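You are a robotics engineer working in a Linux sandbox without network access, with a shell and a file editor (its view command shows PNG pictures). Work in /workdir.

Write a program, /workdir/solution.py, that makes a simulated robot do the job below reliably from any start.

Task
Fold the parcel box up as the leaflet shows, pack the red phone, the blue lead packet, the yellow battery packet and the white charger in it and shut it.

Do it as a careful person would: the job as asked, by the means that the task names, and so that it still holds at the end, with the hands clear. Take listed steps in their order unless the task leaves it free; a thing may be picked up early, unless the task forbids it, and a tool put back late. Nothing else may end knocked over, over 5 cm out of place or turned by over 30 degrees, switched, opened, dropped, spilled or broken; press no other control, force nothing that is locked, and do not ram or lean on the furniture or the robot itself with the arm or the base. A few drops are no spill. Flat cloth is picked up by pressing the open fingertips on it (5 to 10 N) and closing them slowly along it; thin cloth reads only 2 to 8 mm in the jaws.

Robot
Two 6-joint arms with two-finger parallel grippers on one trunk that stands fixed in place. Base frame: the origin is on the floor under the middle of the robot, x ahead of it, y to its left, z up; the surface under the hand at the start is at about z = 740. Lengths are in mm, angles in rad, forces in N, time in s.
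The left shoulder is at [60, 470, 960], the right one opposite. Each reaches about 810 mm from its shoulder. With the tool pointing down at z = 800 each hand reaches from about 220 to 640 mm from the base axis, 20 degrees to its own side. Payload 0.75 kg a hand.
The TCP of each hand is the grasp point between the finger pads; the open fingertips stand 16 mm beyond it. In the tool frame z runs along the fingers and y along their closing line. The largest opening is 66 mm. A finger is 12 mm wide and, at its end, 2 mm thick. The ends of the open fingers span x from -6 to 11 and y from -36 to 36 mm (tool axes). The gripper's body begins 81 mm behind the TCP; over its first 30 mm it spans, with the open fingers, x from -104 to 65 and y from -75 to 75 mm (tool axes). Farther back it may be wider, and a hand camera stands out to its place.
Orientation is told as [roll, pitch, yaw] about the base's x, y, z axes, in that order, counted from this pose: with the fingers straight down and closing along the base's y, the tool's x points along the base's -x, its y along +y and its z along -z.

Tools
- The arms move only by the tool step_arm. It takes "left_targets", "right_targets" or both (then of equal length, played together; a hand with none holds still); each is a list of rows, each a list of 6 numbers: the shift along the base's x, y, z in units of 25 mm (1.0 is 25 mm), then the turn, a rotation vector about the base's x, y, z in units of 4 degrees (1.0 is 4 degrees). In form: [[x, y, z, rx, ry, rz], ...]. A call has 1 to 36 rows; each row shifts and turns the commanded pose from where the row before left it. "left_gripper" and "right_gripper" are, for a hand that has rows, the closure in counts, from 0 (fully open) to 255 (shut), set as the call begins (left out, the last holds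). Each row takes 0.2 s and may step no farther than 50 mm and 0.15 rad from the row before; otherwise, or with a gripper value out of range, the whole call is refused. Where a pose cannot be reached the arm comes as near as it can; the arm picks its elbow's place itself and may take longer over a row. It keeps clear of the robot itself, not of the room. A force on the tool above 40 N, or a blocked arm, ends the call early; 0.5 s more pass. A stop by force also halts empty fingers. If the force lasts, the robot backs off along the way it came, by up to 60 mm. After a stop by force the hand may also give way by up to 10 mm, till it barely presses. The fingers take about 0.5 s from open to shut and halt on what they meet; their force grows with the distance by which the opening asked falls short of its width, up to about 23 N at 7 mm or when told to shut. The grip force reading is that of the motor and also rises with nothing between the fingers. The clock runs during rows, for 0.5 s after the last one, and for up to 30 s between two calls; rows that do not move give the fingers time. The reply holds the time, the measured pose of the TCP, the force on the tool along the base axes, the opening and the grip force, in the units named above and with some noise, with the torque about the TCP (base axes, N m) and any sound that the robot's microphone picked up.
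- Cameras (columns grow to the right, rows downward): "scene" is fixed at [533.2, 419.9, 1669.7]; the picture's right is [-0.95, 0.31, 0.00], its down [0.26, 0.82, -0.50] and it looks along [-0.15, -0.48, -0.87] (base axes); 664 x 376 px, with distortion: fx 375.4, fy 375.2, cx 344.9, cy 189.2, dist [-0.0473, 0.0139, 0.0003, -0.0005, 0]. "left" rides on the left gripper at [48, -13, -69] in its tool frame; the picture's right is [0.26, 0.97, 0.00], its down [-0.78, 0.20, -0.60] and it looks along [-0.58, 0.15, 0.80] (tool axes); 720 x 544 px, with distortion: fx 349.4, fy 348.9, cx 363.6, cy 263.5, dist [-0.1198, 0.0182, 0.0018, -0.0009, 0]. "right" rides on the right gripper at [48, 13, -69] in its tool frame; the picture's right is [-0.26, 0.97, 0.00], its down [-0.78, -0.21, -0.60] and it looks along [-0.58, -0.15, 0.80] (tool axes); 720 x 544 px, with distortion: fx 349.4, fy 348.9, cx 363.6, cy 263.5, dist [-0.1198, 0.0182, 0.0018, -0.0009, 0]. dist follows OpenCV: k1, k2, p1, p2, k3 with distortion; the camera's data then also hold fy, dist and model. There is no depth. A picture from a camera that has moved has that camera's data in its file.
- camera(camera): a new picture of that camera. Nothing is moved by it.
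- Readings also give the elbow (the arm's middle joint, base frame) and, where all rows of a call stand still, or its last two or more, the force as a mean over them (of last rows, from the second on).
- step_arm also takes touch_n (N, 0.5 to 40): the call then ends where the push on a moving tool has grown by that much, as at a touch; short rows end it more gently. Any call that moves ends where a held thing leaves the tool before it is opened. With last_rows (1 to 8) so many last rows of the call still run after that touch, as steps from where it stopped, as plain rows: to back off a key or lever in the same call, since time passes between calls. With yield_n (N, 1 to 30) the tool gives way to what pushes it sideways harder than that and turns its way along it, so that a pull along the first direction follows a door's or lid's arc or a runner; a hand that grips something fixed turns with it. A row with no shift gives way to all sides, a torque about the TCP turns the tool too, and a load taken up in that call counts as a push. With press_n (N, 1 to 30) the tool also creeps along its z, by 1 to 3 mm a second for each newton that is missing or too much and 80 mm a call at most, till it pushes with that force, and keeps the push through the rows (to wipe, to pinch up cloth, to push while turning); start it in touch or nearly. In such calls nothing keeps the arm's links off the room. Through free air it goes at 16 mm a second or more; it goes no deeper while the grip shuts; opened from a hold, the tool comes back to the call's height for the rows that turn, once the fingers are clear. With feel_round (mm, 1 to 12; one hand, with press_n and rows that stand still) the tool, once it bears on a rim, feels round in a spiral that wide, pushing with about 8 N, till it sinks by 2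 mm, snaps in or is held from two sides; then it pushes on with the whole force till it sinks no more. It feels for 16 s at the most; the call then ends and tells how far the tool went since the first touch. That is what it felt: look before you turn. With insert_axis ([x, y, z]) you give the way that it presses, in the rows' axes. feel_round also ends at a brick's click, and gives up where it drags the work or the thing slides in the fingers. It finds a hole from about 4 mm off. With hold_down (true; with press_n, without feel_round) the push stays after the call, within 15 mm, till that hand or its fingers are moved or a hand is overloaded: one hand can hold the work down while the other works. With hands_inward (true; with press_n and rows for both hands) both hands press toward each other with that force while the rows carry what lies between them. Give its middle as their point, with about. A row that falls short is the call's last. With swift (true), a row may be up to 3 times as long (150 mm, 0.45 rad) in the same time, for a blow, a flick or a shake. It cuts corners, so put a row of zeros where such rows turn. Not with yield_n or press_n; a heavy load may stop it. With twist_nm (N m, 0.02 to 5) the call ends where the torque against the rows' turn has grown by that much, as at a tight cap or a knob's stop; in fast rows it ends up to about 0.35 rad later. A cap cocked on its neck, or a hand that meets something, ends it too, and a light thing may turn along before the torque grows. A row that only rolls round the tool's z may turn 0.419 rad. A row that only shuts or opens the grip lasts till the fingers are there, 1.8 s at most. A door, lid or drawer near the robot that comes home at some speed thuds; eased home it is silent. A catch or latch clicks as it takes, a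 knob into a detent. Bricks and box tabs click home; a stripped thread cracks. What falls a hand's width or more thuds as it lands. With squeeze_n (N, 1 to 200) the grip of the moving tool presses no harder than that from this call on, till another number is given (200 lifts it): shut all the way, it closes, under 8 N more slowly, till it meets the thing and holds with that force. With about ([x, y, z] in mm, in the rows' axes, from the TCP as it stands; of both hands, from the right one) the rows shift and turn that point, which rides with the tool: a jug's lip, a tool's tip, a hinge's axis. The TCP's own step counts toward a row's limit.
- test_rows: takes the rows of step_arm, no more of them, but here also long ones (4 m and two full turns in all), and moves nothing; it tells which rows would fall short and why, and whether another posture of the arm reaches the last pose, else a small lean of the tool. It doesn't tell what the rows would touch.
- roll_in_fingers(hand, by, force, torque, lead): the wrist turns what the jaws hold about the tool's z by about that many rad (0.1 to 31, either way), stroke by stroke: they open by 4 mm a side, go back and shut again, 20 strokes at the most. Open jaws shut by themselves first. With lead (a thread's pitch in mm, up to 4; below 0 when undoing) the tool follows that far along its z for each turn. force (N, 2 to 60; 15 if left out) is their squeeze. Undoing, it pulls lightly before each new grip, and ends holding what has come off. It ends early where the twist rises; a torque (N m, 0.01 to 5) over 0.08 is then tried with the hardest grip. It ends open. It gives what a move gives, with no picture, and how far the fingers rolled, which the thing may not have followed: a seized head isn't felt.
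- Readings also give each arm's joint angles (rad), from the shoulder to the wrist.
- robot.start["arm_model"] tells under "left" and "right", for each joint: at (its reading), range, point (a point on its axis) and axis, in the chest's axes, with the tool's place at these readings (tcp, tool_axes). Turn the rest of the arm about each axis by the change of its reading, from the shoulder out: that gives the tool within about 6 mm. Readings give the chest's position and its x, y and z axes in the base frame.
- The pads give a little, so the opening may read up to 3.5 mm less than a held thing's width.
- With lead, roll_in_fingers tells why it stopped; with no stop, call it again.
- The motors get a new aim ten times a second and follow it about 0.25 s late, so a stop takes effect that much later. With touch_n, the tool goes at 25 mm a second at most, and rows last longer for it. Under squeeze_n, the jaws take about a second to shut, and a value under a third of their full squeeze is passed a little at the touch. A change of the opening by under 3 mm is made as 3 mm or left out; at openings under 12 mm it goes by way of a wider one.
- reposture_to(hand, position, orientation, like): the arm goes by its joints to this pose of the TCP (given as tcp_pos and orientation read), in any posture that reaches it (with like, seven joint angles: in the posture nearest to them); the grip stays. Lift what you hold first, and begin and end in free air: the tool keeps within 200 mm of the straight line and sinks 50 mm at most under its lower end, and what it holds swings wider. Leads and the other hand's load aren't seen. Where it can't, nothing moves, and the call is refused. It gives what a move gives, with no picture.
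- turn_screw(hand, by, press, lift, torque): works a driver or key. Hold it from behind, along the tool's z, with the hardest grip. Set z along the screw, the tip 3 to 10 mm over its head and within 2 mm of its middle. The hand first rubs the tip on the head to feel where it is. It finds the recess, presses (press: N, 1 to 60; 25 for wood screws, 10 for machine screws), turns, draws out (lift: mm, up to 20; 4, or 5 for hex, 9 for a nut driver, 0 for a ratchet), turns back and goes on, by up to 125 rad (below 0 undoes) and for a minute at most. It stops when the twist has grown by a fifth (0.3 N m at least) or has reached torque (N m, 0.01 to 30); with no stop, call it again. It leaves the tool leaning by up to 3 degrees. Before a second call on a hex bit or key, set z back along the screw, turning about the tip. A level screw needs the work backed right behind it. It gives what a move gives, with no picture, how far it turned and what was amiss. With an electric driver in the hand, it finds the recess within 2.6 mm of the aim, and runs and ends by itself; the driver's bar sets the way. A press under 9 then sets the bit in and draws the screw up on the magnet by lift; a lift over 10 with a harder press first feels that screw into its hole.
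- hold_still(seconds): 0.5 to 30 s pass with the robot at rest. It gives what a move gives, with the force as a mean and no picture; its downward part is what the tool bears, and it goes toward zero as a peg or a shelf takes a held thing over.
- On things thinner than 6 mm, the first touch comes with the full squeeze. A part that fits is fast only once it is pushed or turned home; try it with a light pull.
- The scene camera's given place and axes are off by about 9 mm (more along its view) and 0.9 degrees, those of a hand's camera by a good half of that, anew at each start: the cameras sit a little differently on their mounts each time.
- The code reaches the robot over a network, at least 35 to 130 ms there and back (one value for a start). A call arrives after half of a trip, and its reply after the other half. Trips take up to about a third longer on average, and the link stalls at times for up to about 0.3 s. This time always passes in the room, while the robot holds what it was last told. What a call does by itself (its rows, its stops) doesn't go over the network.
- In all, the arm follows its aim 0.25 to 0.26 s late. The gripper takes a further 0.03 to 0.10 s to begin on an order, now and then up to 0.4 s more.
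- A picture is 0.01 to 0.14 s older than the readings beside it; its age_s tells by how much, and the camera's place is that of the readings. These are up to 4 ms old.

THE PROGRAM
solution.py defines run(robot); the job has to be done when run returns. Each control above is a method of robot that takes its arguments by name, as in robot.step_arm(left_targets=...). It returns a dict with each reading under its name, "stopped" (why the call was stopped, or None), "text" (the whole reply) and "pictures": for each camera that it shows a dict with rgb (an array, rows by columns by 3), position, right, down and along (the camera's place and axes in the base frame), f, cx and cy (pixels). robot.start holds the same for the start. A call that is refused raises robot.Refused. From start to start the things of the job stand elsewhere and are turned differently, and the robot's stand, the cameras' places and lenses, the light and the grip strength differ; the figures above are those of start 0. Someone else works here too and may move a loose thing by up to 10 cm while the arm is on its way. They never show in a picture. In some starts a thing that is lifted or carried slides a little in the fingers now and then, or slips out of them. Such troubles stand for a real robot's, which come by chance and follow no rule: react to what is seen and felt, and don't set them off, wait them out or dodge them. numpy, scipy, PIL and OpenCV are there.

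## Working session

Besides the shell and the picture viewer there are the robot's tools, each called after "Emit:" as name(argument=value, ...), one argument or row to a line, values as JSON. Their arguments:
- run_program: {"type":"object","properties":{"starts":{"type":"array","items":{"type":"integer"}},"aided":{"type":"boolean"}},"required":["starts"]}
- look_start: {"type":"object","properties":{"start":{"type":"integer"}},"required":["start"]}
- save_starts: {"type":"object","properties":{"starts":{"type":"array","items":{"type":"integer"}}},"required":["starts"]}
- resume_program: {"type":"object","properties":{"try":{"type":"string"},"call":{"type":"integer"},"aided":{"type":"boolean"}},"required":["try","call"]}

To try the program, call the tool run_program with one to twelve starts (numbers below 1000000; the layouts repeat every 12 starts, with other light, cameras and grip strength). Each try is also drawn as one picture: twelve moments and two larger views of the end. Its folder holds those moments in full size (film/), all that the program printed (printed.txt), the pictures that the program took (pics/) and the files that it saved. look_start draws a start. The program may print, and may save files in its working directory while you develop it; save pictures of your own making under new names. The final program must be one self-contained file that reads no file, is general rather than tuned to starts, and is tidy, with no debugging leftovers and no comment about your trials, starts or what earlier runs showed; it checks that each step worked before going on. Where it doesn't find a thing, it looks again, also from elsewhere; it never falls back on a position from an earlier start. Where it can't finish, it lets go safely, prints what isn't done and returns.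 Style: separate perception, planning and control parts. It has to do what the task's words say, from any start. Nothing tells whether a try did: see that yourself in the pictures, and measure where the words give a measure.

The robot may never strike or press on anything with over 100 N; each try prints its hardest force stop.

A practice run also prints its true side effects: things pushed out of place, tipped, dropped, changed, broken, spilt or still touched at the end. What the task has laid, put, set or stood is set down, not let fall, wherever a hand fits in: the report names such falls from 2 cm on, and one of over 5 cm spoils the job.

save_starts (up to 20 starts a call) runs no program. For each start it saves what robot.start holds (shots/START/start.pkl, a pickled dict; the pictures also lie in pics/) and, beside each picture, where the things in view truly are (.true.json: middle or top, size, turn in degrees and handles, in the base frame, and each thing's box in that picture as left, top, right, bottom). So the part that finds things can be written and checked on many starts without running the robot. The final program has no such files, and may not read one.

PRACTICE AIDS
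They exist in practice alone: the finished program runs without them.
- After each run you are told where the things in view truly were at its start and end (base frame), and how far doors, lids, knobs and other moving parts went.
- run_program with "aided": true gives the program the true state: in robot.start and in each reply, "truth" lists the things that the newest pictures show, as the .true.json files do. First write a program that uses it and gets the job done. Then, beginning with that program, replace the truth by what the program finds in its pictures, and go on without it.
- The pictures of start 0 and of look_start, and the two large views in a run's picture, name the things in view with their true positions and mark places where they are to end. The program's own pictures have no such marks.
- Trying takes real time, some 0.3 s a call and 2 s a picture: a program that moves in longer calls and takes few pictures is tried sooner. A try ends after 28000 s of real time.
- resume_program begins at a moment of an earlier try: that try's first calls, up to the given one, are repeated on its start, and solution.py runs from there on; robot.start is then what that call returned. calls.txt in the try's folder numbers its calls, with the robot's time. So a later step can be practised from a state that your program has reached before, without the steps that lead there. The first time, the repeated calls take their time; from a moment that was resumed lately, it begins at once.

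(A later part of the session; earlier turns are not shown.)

```bash
cd /workdir; wc -l src/*.py; cat src/c_plans.py
```

```text
   315 src/a_model.py
   702 src/b_perception.py
   550 src/c_moves.py
   426 src/c_plans.py
   440 src/d_control.py
   187 src/e_job.py
  2620 total


# ======================================================================================
# Planning: where the box has to lie for a fold, which hands do it, and how they get there
# ======================================================================================

WORLD = Pose(np.zeros(3), np.eye(3))
FOREARM = block((-25, -25, 0), (25, 25, 300), 25)
PLACES = np.array(list(itertools.product(range(260, 561, 12), range(-280, 221, 15))), float)
EASE, CONTENT = 22.0, 8.0
DRAG_POINTS = (("base", 0, 0), ("base", 60, 0), ("base", -60, 0), ("lid", 0, 170), ("lid", 60, 250), ("lid", -60, 250),
               *((name, x, y) for name, y in (("inner wall", -170), ("front wall", -110), ("back wall", 115)) for x in (-60, 60)),
               *((side_name(sx), sx * 130, 0) for sx in (1, -1)))

# A stage of a hand's work; a joined one has to be reached from the one before without the wrist swinging round.
Posture = namedtuple("Posture", "side aim width joined", defaults=(False,))
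# Passes are both hands' aims at the moments when they work close together.
Rehearsal = namedtuple("Rehearsal", "script postures passes shapes gap angles")


def gap(first, second):
    """About the least distance between two lists of (solid, pose) bodies; below zero where they overlap."""
    least = np.inf
    for bodies, others in ((first, second), (second, first)):
        points = np.concatenate([place(pose, solid.probes) for solid, pose in bodies])
        least = min(least, *(solid.distance((points - pose.p) @ pose.R).min() for solid, pose in others))
    return least


def corners_of(bodies):
    return np.concatenate([place(pose, solid.corners) for solid, pose in bodies])


def box_shape(angles, frame=WORLD):
    return [(PANELS[name].solid, pose) for name, pose in panel_poses(angles, frame).items()]


def thinned(points, spacing):
    return points[np.unique((points / spacing).round(), axis=0, return_index=True)[1]]


def panel_grid(solid):
    low, high = solid.corners.min(0), solid.corners.max(0)
    axes = [np.linspace(low[k], high[k], int((high[k] - low[k]) / 34) + 2) for k in (0, 1)]
    points = np.array(list(itertools.product(*axes, [SKIN])))
    return np.concatenate([points[solid.distance(points) < 0.1], solid.corners[solid.corners[:, 2] > 0]])


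PANEL_GRIDS = {name: panel_grid(part.solid) for name, part in PANELS.items()}
HAND_POINTS = thinned(np.concatenate([solid.probes for solid in HAND_BODY]), 28)


def box_points(angles):
    return np.concatenate([place(pose, PANEL_GRIDS[name]) for name, pose in panel_poses(angles).items()])


def unfolded(script, angles):
    """A script's actions with each hold spelt out."""
    for action in script:
        if isinstance(action, Hold):
            yield from landing(angles, action)
        else:
            yield action


def rehearse(script, angles):
    """Runs through a script in the mind: the hands' postures, the box's shapes, and how near the hands come."""
    angles, postures, passes, now, least = dict(angles), [], [], {}, np.inf
    widths, joined, shapes = dict.fromkeys(SIDES, OPEN), dict.fromkeys(SIDES, False), [box_points(angles)]
    for action in unfolded(script(angles), angles):
        if isinstance(action, Expect):
            angles.update({name: span[1] for name, span in (action.clicked or action.ranges).items()})
            shapes.append(box_points(angles))
        elif isinstance(action, Leave):
            now.pop(action.side, None)
        elif not isinstance(action, (Look, Take)):
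            side = action.side
            joined[side] &= not isinstance(action, Approach)
            if getattr(action, "grip", None) is not None and not getattr(action, "squeeze", None):
                widths[side] = action.grip
            for aim in action.aims if isinstance(action, Move) else [action.aim]:
                now[side] = aim, hand_bodies(aim, widths[side])
                if not any(other == side and np.abs(aim.p - old.p).max() < 12 and np.abs(aim.R - old.R).max() < 0.15
                           and (old.force[2] < -5) == (aim.force[2] < -5) for other, old, *_ in postures):
                    postures.append(Posture(side, aim, widths[side], joined[side]))
                    joined[side] = True
                    apart = gap(*(bodies for _, bodies in now.values())) if len(now) == 2 else np.inf
                    least = min(least, apart)
                    if apart < 80:
                        passes.append({one: now[one][0] for one in SIDES})
    return Rehearsal(script, postures, passes, thinned(np.concatenate(shapes), 15), least, angles)


def joint_ease(q):
    """How far, as a length at the hand, the joints are from their limits and from a stretched arm."""
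    stretch = 606 * (1 - np.cos((q[..., 2] - 0.196) / 2)) - 7
    limits = 150 * (np.minimum(q - JOINT_LOW - [0, 0, 0, 0, 0.1, 0], JOINT_HIGH - q).min(-1) - 0.04)
    return np.nan_to_num(np.minimum(stretch, limits), nan=-99)


class Planner:
    """Judges work at many spots at once. Ease is the least room left anywhere, in mm: work needs more than zero."""

    def __init__(self, belief):
        self.belief, self.table = belief, belief.table

    def frames(self, spots):
        return on_table(spots, self.belief.x[HEIGHT])

    def room(self, points, margin=4):
        """The least distance of each set of points from the robot's deck and from what stands round the table."""
        deck = np.maximum(points[..., 0] - DECK.corners[:, 0].max(), np.abs(points[..., 2] - 801) - 32)
        return np.minimum(deck - 4, self.table.clearance(points) - margin).min(-1)

    def thing_map(self, without=None):
        """For each cell of the table, as bits, the things that lie on it or close by."""
        bits = np.zeros(self.table.SHAPE, np.uint8)
        for name, body in zip(self.belief.things, self.belief.thing_bodies()):
            if name != without:
                bits[grow(self.table.under([body]), 2)] |= 1 << list(THINGS).index(name)
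        return bits

    def things_met(self, bits, points):
        low = points[..., 2] < self.belief.x[HEIGHT] + 36
        return np.bitwise_or.reduce(self.table.at(bits, points) * low, -1)

    def judge_hand(self, side, aim, width, frames, bits):
        tips = compose(frames, aim)
        q = joints_for(side, tips, self.belief.calibration(side))
        ease = joint_ease(q)
        met, fit = np.zeros(len(ease), np.uint8), ease > -20
        points = place(Pose(frames.p[fit], frames.R[fit]), corners_of(hand_bodies(aim, width)))
        ease[fit], met[fit] = np.minimum(ease[fit], self.room(points)), self.things_met(bits, points)
        if aim.force[2] < -5:
            ease = np.minimum(ease, self.table.at(self.table.inset, tips.p) - 15)
        return ease, met, q

    def judge_box(self, shape, frames, bits):
        points = place(frames, shape)
        support = self.table.at(self.table.inset, place(frames, PANELS["base"].solid.corners)).min(-1) + 45
        return np.minimum(self.room(points, 12), support), self.things_met(bits, points)

    def judge(self, postures, shape, spots, bits):
        """The ease at each spot, and the things in the way there."""
        ease, met = np.full(len(spots), EASE), np.zeros(len(spots), np.uint8)
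        last = {side: np.zeros((len(spots), 6)) for side in SIDES}
        for side, aim, width, joined in postures:
            live = ease > -20
            part, more, q = self.judge_hand(side, aim, width, self.frames(spots[live]), bits)
            part[joined & (np.abs(q - last[side][live]).max(1) > np.pi)] = -99
            ease[live], met[live], last[side][live] = np.minimum(ease[live], part), met[live] | more, q
        if shape is not None:
            live = ease > -20
            part, more = self.judge_box(shape, self.frames(spots[live]), bits)
            ease[live], met[live] = np.minimum(ease[live], part), met[live] | more
        return ease, met

    def forearm_gap(self, aims, frames):
        """At each spot, how near a hand comes to the other arm's forearm by the readings, which the robot goes by."""
        chains = {side: arm_chain(side, joints_for(side, compose(frames, aim), self.belief.calibration(side)))
                  for side, aim in aims.items()}
        gaps = []
        for side, (_, places, _) in chains.items():
            arm, offsets = (places[2] - places[4])[:, None], place(chains[OTHER[side]][0], HAND_POINTS) - places[4][:, None]
            share = np.clip((offsets * arm).sum(-1, keepdims=True) / (arm ** 2).sum(-1, keepdims=True), 0, 1)
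            gaps.append(np.linalg.norm(offsets - share * arm, axis=-1).min(-1))
        return np.nan_to_num(np.min(gaps, 0) - 56, nan=-99)

    def judge_option(self, option, spots, bits):
        ease, met = self.judge(option.postures, option.shapes, spots, bits)
        for aims in option.passes:
            live = ease > -8
            ease[live] = np.minimum(ease[live], self.forearm_gap(aims, self.frames(spots[live])))
        return ease, met

    def judge_options(self, rehearsals, spots, bits):
        """For each spot the best of a step's options: its number, its ease and the things in its way."""
        ease, met = map(np.array, zip(*(self.judge_option(option, spots, bits) for option in rehearsals)))
        cramp = np.array([[0.3 * max(18 - option.gap, 0) + 0.2 * k] for k, option in enumerate(rehearsals)])
        best = (ease - cramp - 6.0 * np.bitwise_count(met)).argmax(0)
        return best, ease[best, np.arange(len(spots))], met[best, np.arange(len(spots))]

    def rehearse_step(self, step, angles):
        rehearsals = [rehearse(script, angles) for script in step.options]
        widest = max(option.gap for option in rehearsals)
        return [option for option in rehearsals if option.gap > min(6, widest - 3)]

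    def best_spot(self, steps, rehearsals, yaws, bits):
        """The merit, the ease and the things in the way of the spot that suits the most steps, and that spot."""
        spots, here = np.array([(*xy, angle) for angle in yaws for xy in PLACES]), self.belief.spot
        least, blocked = np.full(len(spots), EASE), np.zeros(len(spots), np.uint8)
        for count, step in enumerate(steps):
            if count:
                rehearsals = self.rehearse_step(step, rehearsals[0].angles)
            _, ease, more = self.judge_options(rehearsals, spots, bits)
            ease = np.minimum(ease, least)
            if count and ease.max() < min(CONTENT + 4, least.max() - 1):
                break
            keep = ease > min(CONTENT, ease.max() - 1)
            spots, least, blocked = spots[keep], ease[keep], (blocked | more)[keep]
        merit = least - 3.0 * np.bitwise_count(blocked) - 0.015 * np.hypot(*(spots - here)[:, :2].T)
        best = (merit - 0.1 * np.abs(spots[:, 2] - 180)).argmax()
        return merit[best], least[best], blocked[best], spots[best]

    def work_spot(self, steps, drags):
        """Where the box is to lie for the first step, and for as many after it as can be.

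        Returns that spot or, where the box can stay, the script to use; and the things that are in the way.
        The box is kept with its lid toward the robot's right, and is turned no more than it has to be.
        The more drags there have been for this step, the less is asked of the spot."""
        may_turn = drags < 4
        here, bits = self.belief.spot, self.thing_map()
        rehearsals = self.rehearse_step(steps[0], self.belief.angles())
        (option,), (present,), (met,) = self.judge_options(rehearsals, here[None], bits)
        stay = None, rehearsals[option].script, met
        square = abs(wrap(here[2] - 180)) < 9 or self.belief.packed or not may_turn
        if present >= max(CONTENT - 4 * drags, -3) and square and not met:
            return stay
        results = []
        for yaws in [[here[2] % 360]] * bool(square) + [(175, 180, 185), range(140, 221, 10)] * may_turn:
            results.append(self.best_spot(steps, rehearsals, yaws, bits))
            if results[-1][1] > (2 if self.belief.packed else 5):
                break
        merit, least, blocked, spot = max(results, key=lambda result: result[1])
        if present > 0 and (square or least < 5) and min(present, CONTENT + 4) - 3.0 * np.bitwise_count(met) > merit - 3:
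            return stay
        if least < -3:
            raise Trouble(f"there is no place on the table at which the hands can {steps[0].name}")
        return spot, None, blocked

    def drag_holds(self, side, point, width, ways, bits):
        """The holds at a point that can drag the box: for each, along each way, its ease so far and the things met."""
        angles, frames, force = self.belief.angles(), self.frames(ways.reshape(-1, 3)), 12 + len(self.belief.packed) / 2
        holds = [Hold(side, *point, azimuth, lean, spin, width, force) for azimuth in range(0, 360, 45)
                 for lean, spin in ((0, 0), (15, 0), (15, 180), (30, 0), (30, 180))]
        lifted = {name: angles[name] for name in flattened(holds[0])}
        pressed = {**angles, **dict.fromkeys(lifted, 0.0)}
        if place(panel_poses(pressed)[point[0]], [(*point[1:], 0)])[0, 2] > 2 or sum(lifted.values()) > 85:
            return
        standing = [body for body in box_shape(pressed) if corners_of([body])[:, 2].max() > 12]
        standing += [(THING_SOLIDS[name], on_table(spot, CARD)) for name, spot in self.belief.packed.items()]
        room, touched = self.judge_box(box_points(pressed), frames, bits)
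        room, touched = room - min(room[0] - 4, 0), touched & ~touched[0]
        for hold in holds:
            aim = hold_aim(hold, {}, 0, hold.force)
            ease, met, q = self.judge_hand(side, aim, width, frames, bits)
            ease[np.abs(q[:, 5] - q[0, 5]) > np.pi] = -99
            if ease[0] > 1 and not (standing and min(gap(hand_bodies(raised(aim, rise), width), standing) for rise in (0, 40)) < 6):
                first = self.judge_hand(side, raised(hold_aim(hold, lifted, 8), 55), width, self.frames(ways[0, :1]), bits)[0]
                yield (hold, np.minimum.accumulate(np.minimum(np.minimum(ease, first), room).reshape(ways.shape[:2]), 1),
                       (met | touched).reshape(ways.shape[:2]))

    def drag(self, goal):
        """How to drag the box toward the goal: the holds, the spots on the way, and the things in it.

        One hand can only shift the box; it takes two, well apart, to turn it."""
        start, bits, angles = self.belief.spot, self.thing_map(), self.belief.angles()
        change = np.r_[(goal - start)[:2], wrap(goal[2] - start[2])]
        share = np.linspace(0, 1, int(np.abs(change * [1, 1, 4]).max() / 12) + 3)[:, None]
        ways = start + change * (share + np.array([0, 1, -1])[:, None, None] * share * (1 - share) * [1, 1, -1])
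        turning = abs(change[2]) > 1

        def rate(team):
            holds, ease, met = zip(*team)
            ease, met = np.min(ease, 0), np.bitwise_or.reduce(met)
            cost = sum(hold.lean / 15 + sum(angles[name] for name in flattened(hold)) / 5 for hold in holds)
            if len(holds) == 2:
                cost += max(260 - np.hypot(holds[0].x - holds[1].x, holds[0].y - holds[1].y), 0) ** 2 / 1000
            else:
                cost += np.hypot(holds[0].x, holds[0].y) / (25 if self.belief.packed else 100)
            results = [(-np.inf,)]
            for k, count in enumerate((ease > 1).sum(1)):
                blocked = np.bitwise_or.reduce(met[k, :count])
                merit = 60 * count / len(share) + min(ease[k, count - 1], 15) - 8.0 * np.bitwise_count(blocked)
                if count > 2:
                    results.append((merit - bool(k) - cost, holds, ways[k, :count], blocked))
            return max(results, key=lambda result: result[0])

        def apart(holds, spot):
            aims = [carried(self.frames(spot), hold_aim(hold, {})) for hold in holds]
            return gap(*(self.arm_bodies(hold.side, joints_for(hold.side, aim), OPEN) for hold, aim in zip(holds, aims))) > 35

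        left, right = ([one for point in DRAG_POINTS for one in sorted(
            self.drag_holds(side, point, 12 if turning else OPEN, ways, bits), key=lambda one: rate([one])[0])[-2:]] for side in SIDES)
        teams = itertools.product(left, right) if turning else zip(left + right)
        for merit, *plan in sorted(map(rate, teams), key=lambda result: -result[0]):
            if merit > -np.inf and (not turning or all(apart(plan[0], spot) for spot in plan[1][[0, -1]])):
                return plan
        if turning and np.hypot(*change[:2]) > 25:
            return self.drag(np.r_[goal[:2], start[2]])
        raise Trouble("no hand can drag the box")

    def grasps(self, name):
        """The ways to take a thing where it lies, the best first."""
        spots, bits, found = np.array([self.belief.things[name]]), self.thing_map(), []
        others = [body for other, body in zip(self.belief.things, self.belief.thing_bodies()) if other != name]
        for grasp in itertools.starmap(Grasp, itertools.product(SIDES, (90, -90), (0, 8, 15, 22, 30), (0, 180))):
            aims = [grasp_aim(name, grasp), grasp_aim(name, grasp, CARRY), backed(grasp_aim(name, grasp), HOVER)]
            ease = self.judge([Posture(grasp.side, aim, OPEN) for aim in aims], None, spots, bits)[0][0]
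            if ease > 0:
                hands = [hand_bodies(carried(self.frames(spots[0]), aim), grasp_opening(name)) for aim in aims[::2]]
                ease = min(ease, gap(sum(hands, []), others + self.belief.box_bodies()) + 6)
            if ease > 0:
                found.append((min(ease, 12) - grasp.lean / 30, grasp))
        return [grasp for _, grasp in sorted(found, reverse=True)]

    def pull(self, name):
        """How to slide a thing under the fingertips to where it can be taken: a grasp on its top, and its way."""
        here, bits = self.belief.things[name], self.thing_map(name)
        taken = (bits > 0) | self.table.under(self.belief.box_bodies())
        room = np.minimum(ndimage.distance_transform_edt(~taken) * self.table.CELL, self.table.inset + 10)
        moves = np.array([(*along(length, heading), spin) for length in (35, 60, 90, 130)
                          for heading in range(0, 360, 15) for spin in (0, 30, -30)])
        ways = here + moves[:, None] * np.linspace(0, 1, 11)[:, None]
        free = self.table.at(room, place(self.frames(ways), THING_SOLIDS[name].probes)).min(-1)[:, 1:].min(-1)
        takes = [self.judge([Posture(grasp.side, grasp_aim(name, grasp, rise), OPEN) for rise in (0, CARRY)], None, ways[:, -1], bits)[0]
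                 for grasp in itertools.starmap(Grasp, itertools.product(SIDES, (90, -90), (0, 15, 30), (0, 180)))]
        worth, best = np.minimum(3 * free - 3, np.max(takes, 0)), (0,)
        for grasp in itertools.starmap(Grasp, itertools.product(SIDES, range(0, 360, 20), (15, 25, 35), (0, 180))):
            postures = [Posture(grasp.side, backed(pull_aim(name, grasp), away), PULL_OPENING) for away in (0, HOVER)]
            if self.judge(postures, None, here[None], bits)[0][0] > 0:
                ease = self.judge(postures, None, ways.reshape(-1, 3), bits)[0].reshape(ways.shape[:2]).min(1)
                merit = np.minimum(worth, ease + 8) * (ease > 0) - np.abs(moves) @ (0.02, 0.02, 0.08) - grasp.lean / 30
                if merit.max() > best[0]:
                    best = merit.max(), grasp, ways[merit.argmax()]
        return best[1:]

    def stow_step(self, name):
        """The step that packs a thing: each way to take it, with each way round that leaves the hand room in the box."""
        takes, options, box = {}, [], box_shape(self.belief.angles())[1:]
        for grasp in self.grasps(name):
            takes.setdefault(grasp._replace(azimuth=0), grasp)
        for take, azimuth in itertools.product(takes.values(), (90, -90)):
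            aims = [carried(berth_frame(name), grasp_aim(name, take._replace(azimuth=azimuth), rise)) for rise in (0, 40, CARRY)]
            if min(gap(hand_bodies(aim, THINGS[name].size[0] + 4), box) for aim in aims) > -3:
                options += variants(stow, [name], [take], [azimuth])
        return Step(f"pack the {name}", {}, options)

    def free_spot(self, name, grasps, box_spots):
        """One of the grasps, and a place for the thing that is clear of the others and of the box at all its spots."""
        bits = self.thing_map(name)
        taken = bits > 0
        for spot in box_spots:
            taken |= self.table.under(box_shape(self.belief.angles(), self.frames(spot)))
            taken |= self.table.under(box_shape({name: self.belief.angle(name) * (name not in ("back wall", "lid"))
                                                 for name in HINGES}, self.frames(spot)))
        room = np.minimum(ndimage.distance_transform_edt(~taken) * self.table.CELL - 25, self.table.inset - 10)
        here = self.belief.things[name]
        spots = np.array(list(itertools.product(range(240, 700, 20), range(-500, 501, 20), range(0, 360, 30))), float)
        spots = spots[self.table.at(room, spots) > THINGS[name].size[0] / 2]
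        free = self.table.at(room, place(self.frames(spots), THING_SOLIDS[name].probes)).min(-1)
        cost = 0.02 * np.hypot(*(spots - here)[:, :2].T) + 0.01 * np.abs(wrap(spots[:, 2] - here[2]))
        best = (-np.inf,)
        for grasp in grasps[:6] if len(spots) else []:
            postures = [Posture(grasp.side, grasp_aim(name, grasp, rise), OPEN) for rise in (0, 110)]
            ease = np.minimum(self.judge(postures, None, spots, bits)[0], free)
            merit = np.where(ease > 0, ease - cost, -np.inf)
            if merit.max() > best[0] + 2:
                best = merit.max(), grasp, spots[merit.argmax()]
        if len(best) == 1:
            raise Trouble(f"there is no free place for the {name}")
        return best[1:]

    def arm_bodies(self, side, q, width):
        tip, places, _ = arm_chain(side, q, self.belief.calibration(side))
        z = (places[4] - places[2]) / np.linalg.norm(places[4] - places[2])
        x = np.cross(UP, z) / np.linalg.norm(np.cross(UP, z))
        return hand_bodies(tip, width) + [(FOREARM, Pose(places[2], np.c_[x, np.cross(z, x), z]))]

    def clearances(self, side, q, width, other, load=None):
        """How clear an arm is of the other one, of the box and the things, of the table and of the room."""
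        bodies = self.arm_bodies(side, q, width)
        if load:
            bodies.append((load[0], compose(bodies[-2][1], load[1])))
        points = np.concatenate([place(pose, solid.probes) for solid, pose in bodies])
        return np.array([gap(bodies, other), gap(bodies, self.belief.box_bodies() + self.belief.thing_bodies()),
                         points[:, 2].min() - self.belief.x[HEIGHT], self.room(points)])

    def route(self, side, start, goal, width, other, load=None):
        """Joint postures that lead from start to goal through free air; load is a held (solid, pose in the tip frame)."""
        calibration = self.belief.calibration(side)

        def aside(q, height, pulls=(0, 0.08, 0.16)):
            tip = tip_pose(side, q, calibration)
            home = np.r_[(SHOULDER[side] - tip.p)[:2], 0]
            moved = [joints_for(side, Pose(tip.p + height * UP + pull * home, tip.R), calibration) for pull in pulls]
            return next(([q] for q in moved if joint_ease(q) > -5), [])

        def clear(q):
            return self.clearances(side, q, width, other, load)

        ends = np.minimum(clear(start), clear(goal))
        wanted, needed = np.minimum(ends - 2, (28, 18, 25, 10)), np.minimum(ends - (3, 10, 10, 10), (12, 4, 8, -2))
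        near = [(50,), (120,), (190,), (25, (0.25, 0.15))]
        ways = [[], *([*aside(start, *a), *aside(goal, *a)] for a in near),
                *([*aside(start, *a), PARK, *aside(goal, *b)] for a, b in itertools.product([*near, (20,)], repeat=2))]
        best = 0, None
        for way in ways:
            postures, least = [], np.full(4, np.inf)
            for a, b in itertools.pairwise([start, *way, goal]):
                tips = tip_pose(side, a), tip_pose(side, b)
                count = int(max(np.abs(b - a).max() / 0.1, np.linalg.norm(tips[1].p - tips[0].p) / 26,
                                np.linalg.norm(turn_vector(tips[1].R @ tips[0].R.T)) / 0.095)) + 1
                postures += [a + (b - a) * (k + 1) / count for k in range(count)]
            for q in postures[:-1]:
                least = np.minimum(least, clear(q))
                if (least - needed).min() < best[0] and (least < wanted).any():
                    break
            if (least >= wanted).all():
                return postures
            best = max(best, ((least - needed).min(), postures), key=lambda result: result[0])
        if best[1] is None:
            raise Trouble(f"the {side} hand finds no free way")
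        return best[1]

    def viewpoints(self, side, target, width, other):
        """Postures from which a hand's camera sees the target between its fingers."""
        for azimuth, lean, height in itertools.product(range(0, 360, 45), (0, 20), (170, 240)):
            R = tool(azimuth, lean)
            q = joints_for(side, Pose(target - R @ (-25 - 0.25 * height, 0, height), R), self.belief.calibration(side))
            if joint_ease(q) > 3 and self.clearances(side, q, width, other).min() > 25:
                yield q


# A posture, the same for both arms, that is high and close to the arm's own shoulder.
PARK = np.array([0.3, -0.55, 1.85, 0.0, 1.45, 0.0])
```

```bash
cd /workdir; cat dev/dry2.py; cat dev/ed.py; ls runs | tail -20
```

```text
"""kinematic dry run of the whole job on a surveyed scene"""
exec(open('/workdir/dev/lib.py').read())
import traceback
def dry(s,verbose=False):
    class A:
        def __init__(a,side): a.side=side; a.q=a.goal=PARK.copy(); a.wrench=np.zeros(6); a.width=66.
    class R:
        def __init__(r): r.arms={h:A(h) for h in SIDES}; r.calls=r.rows=r.pics=0; r.worst=[99,99]
        def view(r,side,reply=None): r.pics+=1
        clicks=0
        def play(r,paths,grip=None,squeeze=None,free=False,carrying=False):
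          r.clicks+=1
          for side,path in paths.items():
            a=r.arms[side]; r.calls+=-(-len(path)//36); r.rows+=len(path)
            if grip is not None and not squeeze or grip==0: a.width=grip if grip or not r.thing else r.thing
            for q,w in path[::3]+path[-1:]:
                c=job.planner.clearances(side,q,a.width,job.hands.bodies(OTHER[side])); r.worst=np.minimum(r.worst,c[[0,3]]+[99*(len(paths)>1),0])
            a.q=a.goal=path[-1][0]; a.wrench=path[-1][1]
    job=Job.__new__(Job); job.rig=rig=R(); job.belief=b=scene(s); job.planner=Planner(b); job.hands=h=Hands(rig,b,job.planner); job.done=[]; rig.thing=0
    def observe(side,search=False): rig.pics+=1; b.unsure={}; return None,True
    h.observe=observe; b.take_in=lambda *a:None
    def fot(name,v): rig.thing=THINGS[name].size[0]-1; return True
    def fib(name,v): rig.thing=0; b.packed[name]=np.r_[THINGS[name].berth,0]; return True
    b.find_on_table=fot; b.find_in_box=fib; out=[]
    d0=h.drag
    def drag(holds,way): out.append('  drag '+' + '.join(f'{hold.side[0]} {hold.panel}{hold.x},{hold.y} az{hold.azimuth} l{hold.lean} s{hold.spin}' for hold in holds)+f' -> {way[-1].round()}'); d0(holds,way)
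    h.drag=drag; m0=job.move_aside
    def aside(bl,sp): old=dict(b.things); m0(bl,sp); out.extend(f'  aside {n} {old[n].round()} -> {b.things[n].round()}' for n in old if (old[n]!=b.things[n]).any()); rig.thing=0
    job.move_aside=aside; p0=h.pull
    def pull(n,g,way): out.append(f'  pull {n} {tuple(g)} {way[0].round()} -> {way[-1].round()}'); p0(n,g,way); rig.thing=0
    h.pull=pull
    def rec(t,*a): raise RuntimeError(t)
    job.recover=rec; T=time.time()
    for name,f in list(job.tasks())[1:]:
        t=time.time(); rig.worst=[99,99]
        try: f()
        except Exception as e:
            out.append(f'FAIL {name}: {e}')
            if verbose or not isinstance(e,(RuntimeError,Trouble)): out.append(traceback.format_exc()[-900:])
            break
        if verbose or rig.worst[0]<5 or rig.worst[1]<0: out.append(f'{name} t{time.time()-t:.0f} gap/room {rig.worst}')
    print(f'== {s} {scene(s).spot.round()} calls {rig.calls} rows {rig.rows} pics {rig.pics} t{time.time()-T:.0f}\n'+'\n'.join(out),flush=True)
    return job
if __name__=='__main__':
    for s in sys.argv[1:]: dry(int(s.rstrip('v')),s.endswith('v'))
def edit(p,*pairs):
    p='/workdir/src/'+p; s=open(p).read()
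    for a,b in pairs:
        assert s.count(a)==1,(p,a,s.count(a))
        s=s.replace(a,b)
    open(p,'w').write(s)
def between(p,a,b,new):
    p='/workdir/src/'+p; s=open(p).read(); i=s.index(a); j=s.index(b,i+1); open(p,'w').write(s[:i]+new+s[j:])
054_start9
055_start7
056_start7
057_start7
058_start0
058_start1
058_start10
058_start11
058_start2
058_start3
058_start4
058_start5
058_start6
058_start7
058_start8
058_start9
059_start9
060_start1
061_start1
062_start9
```

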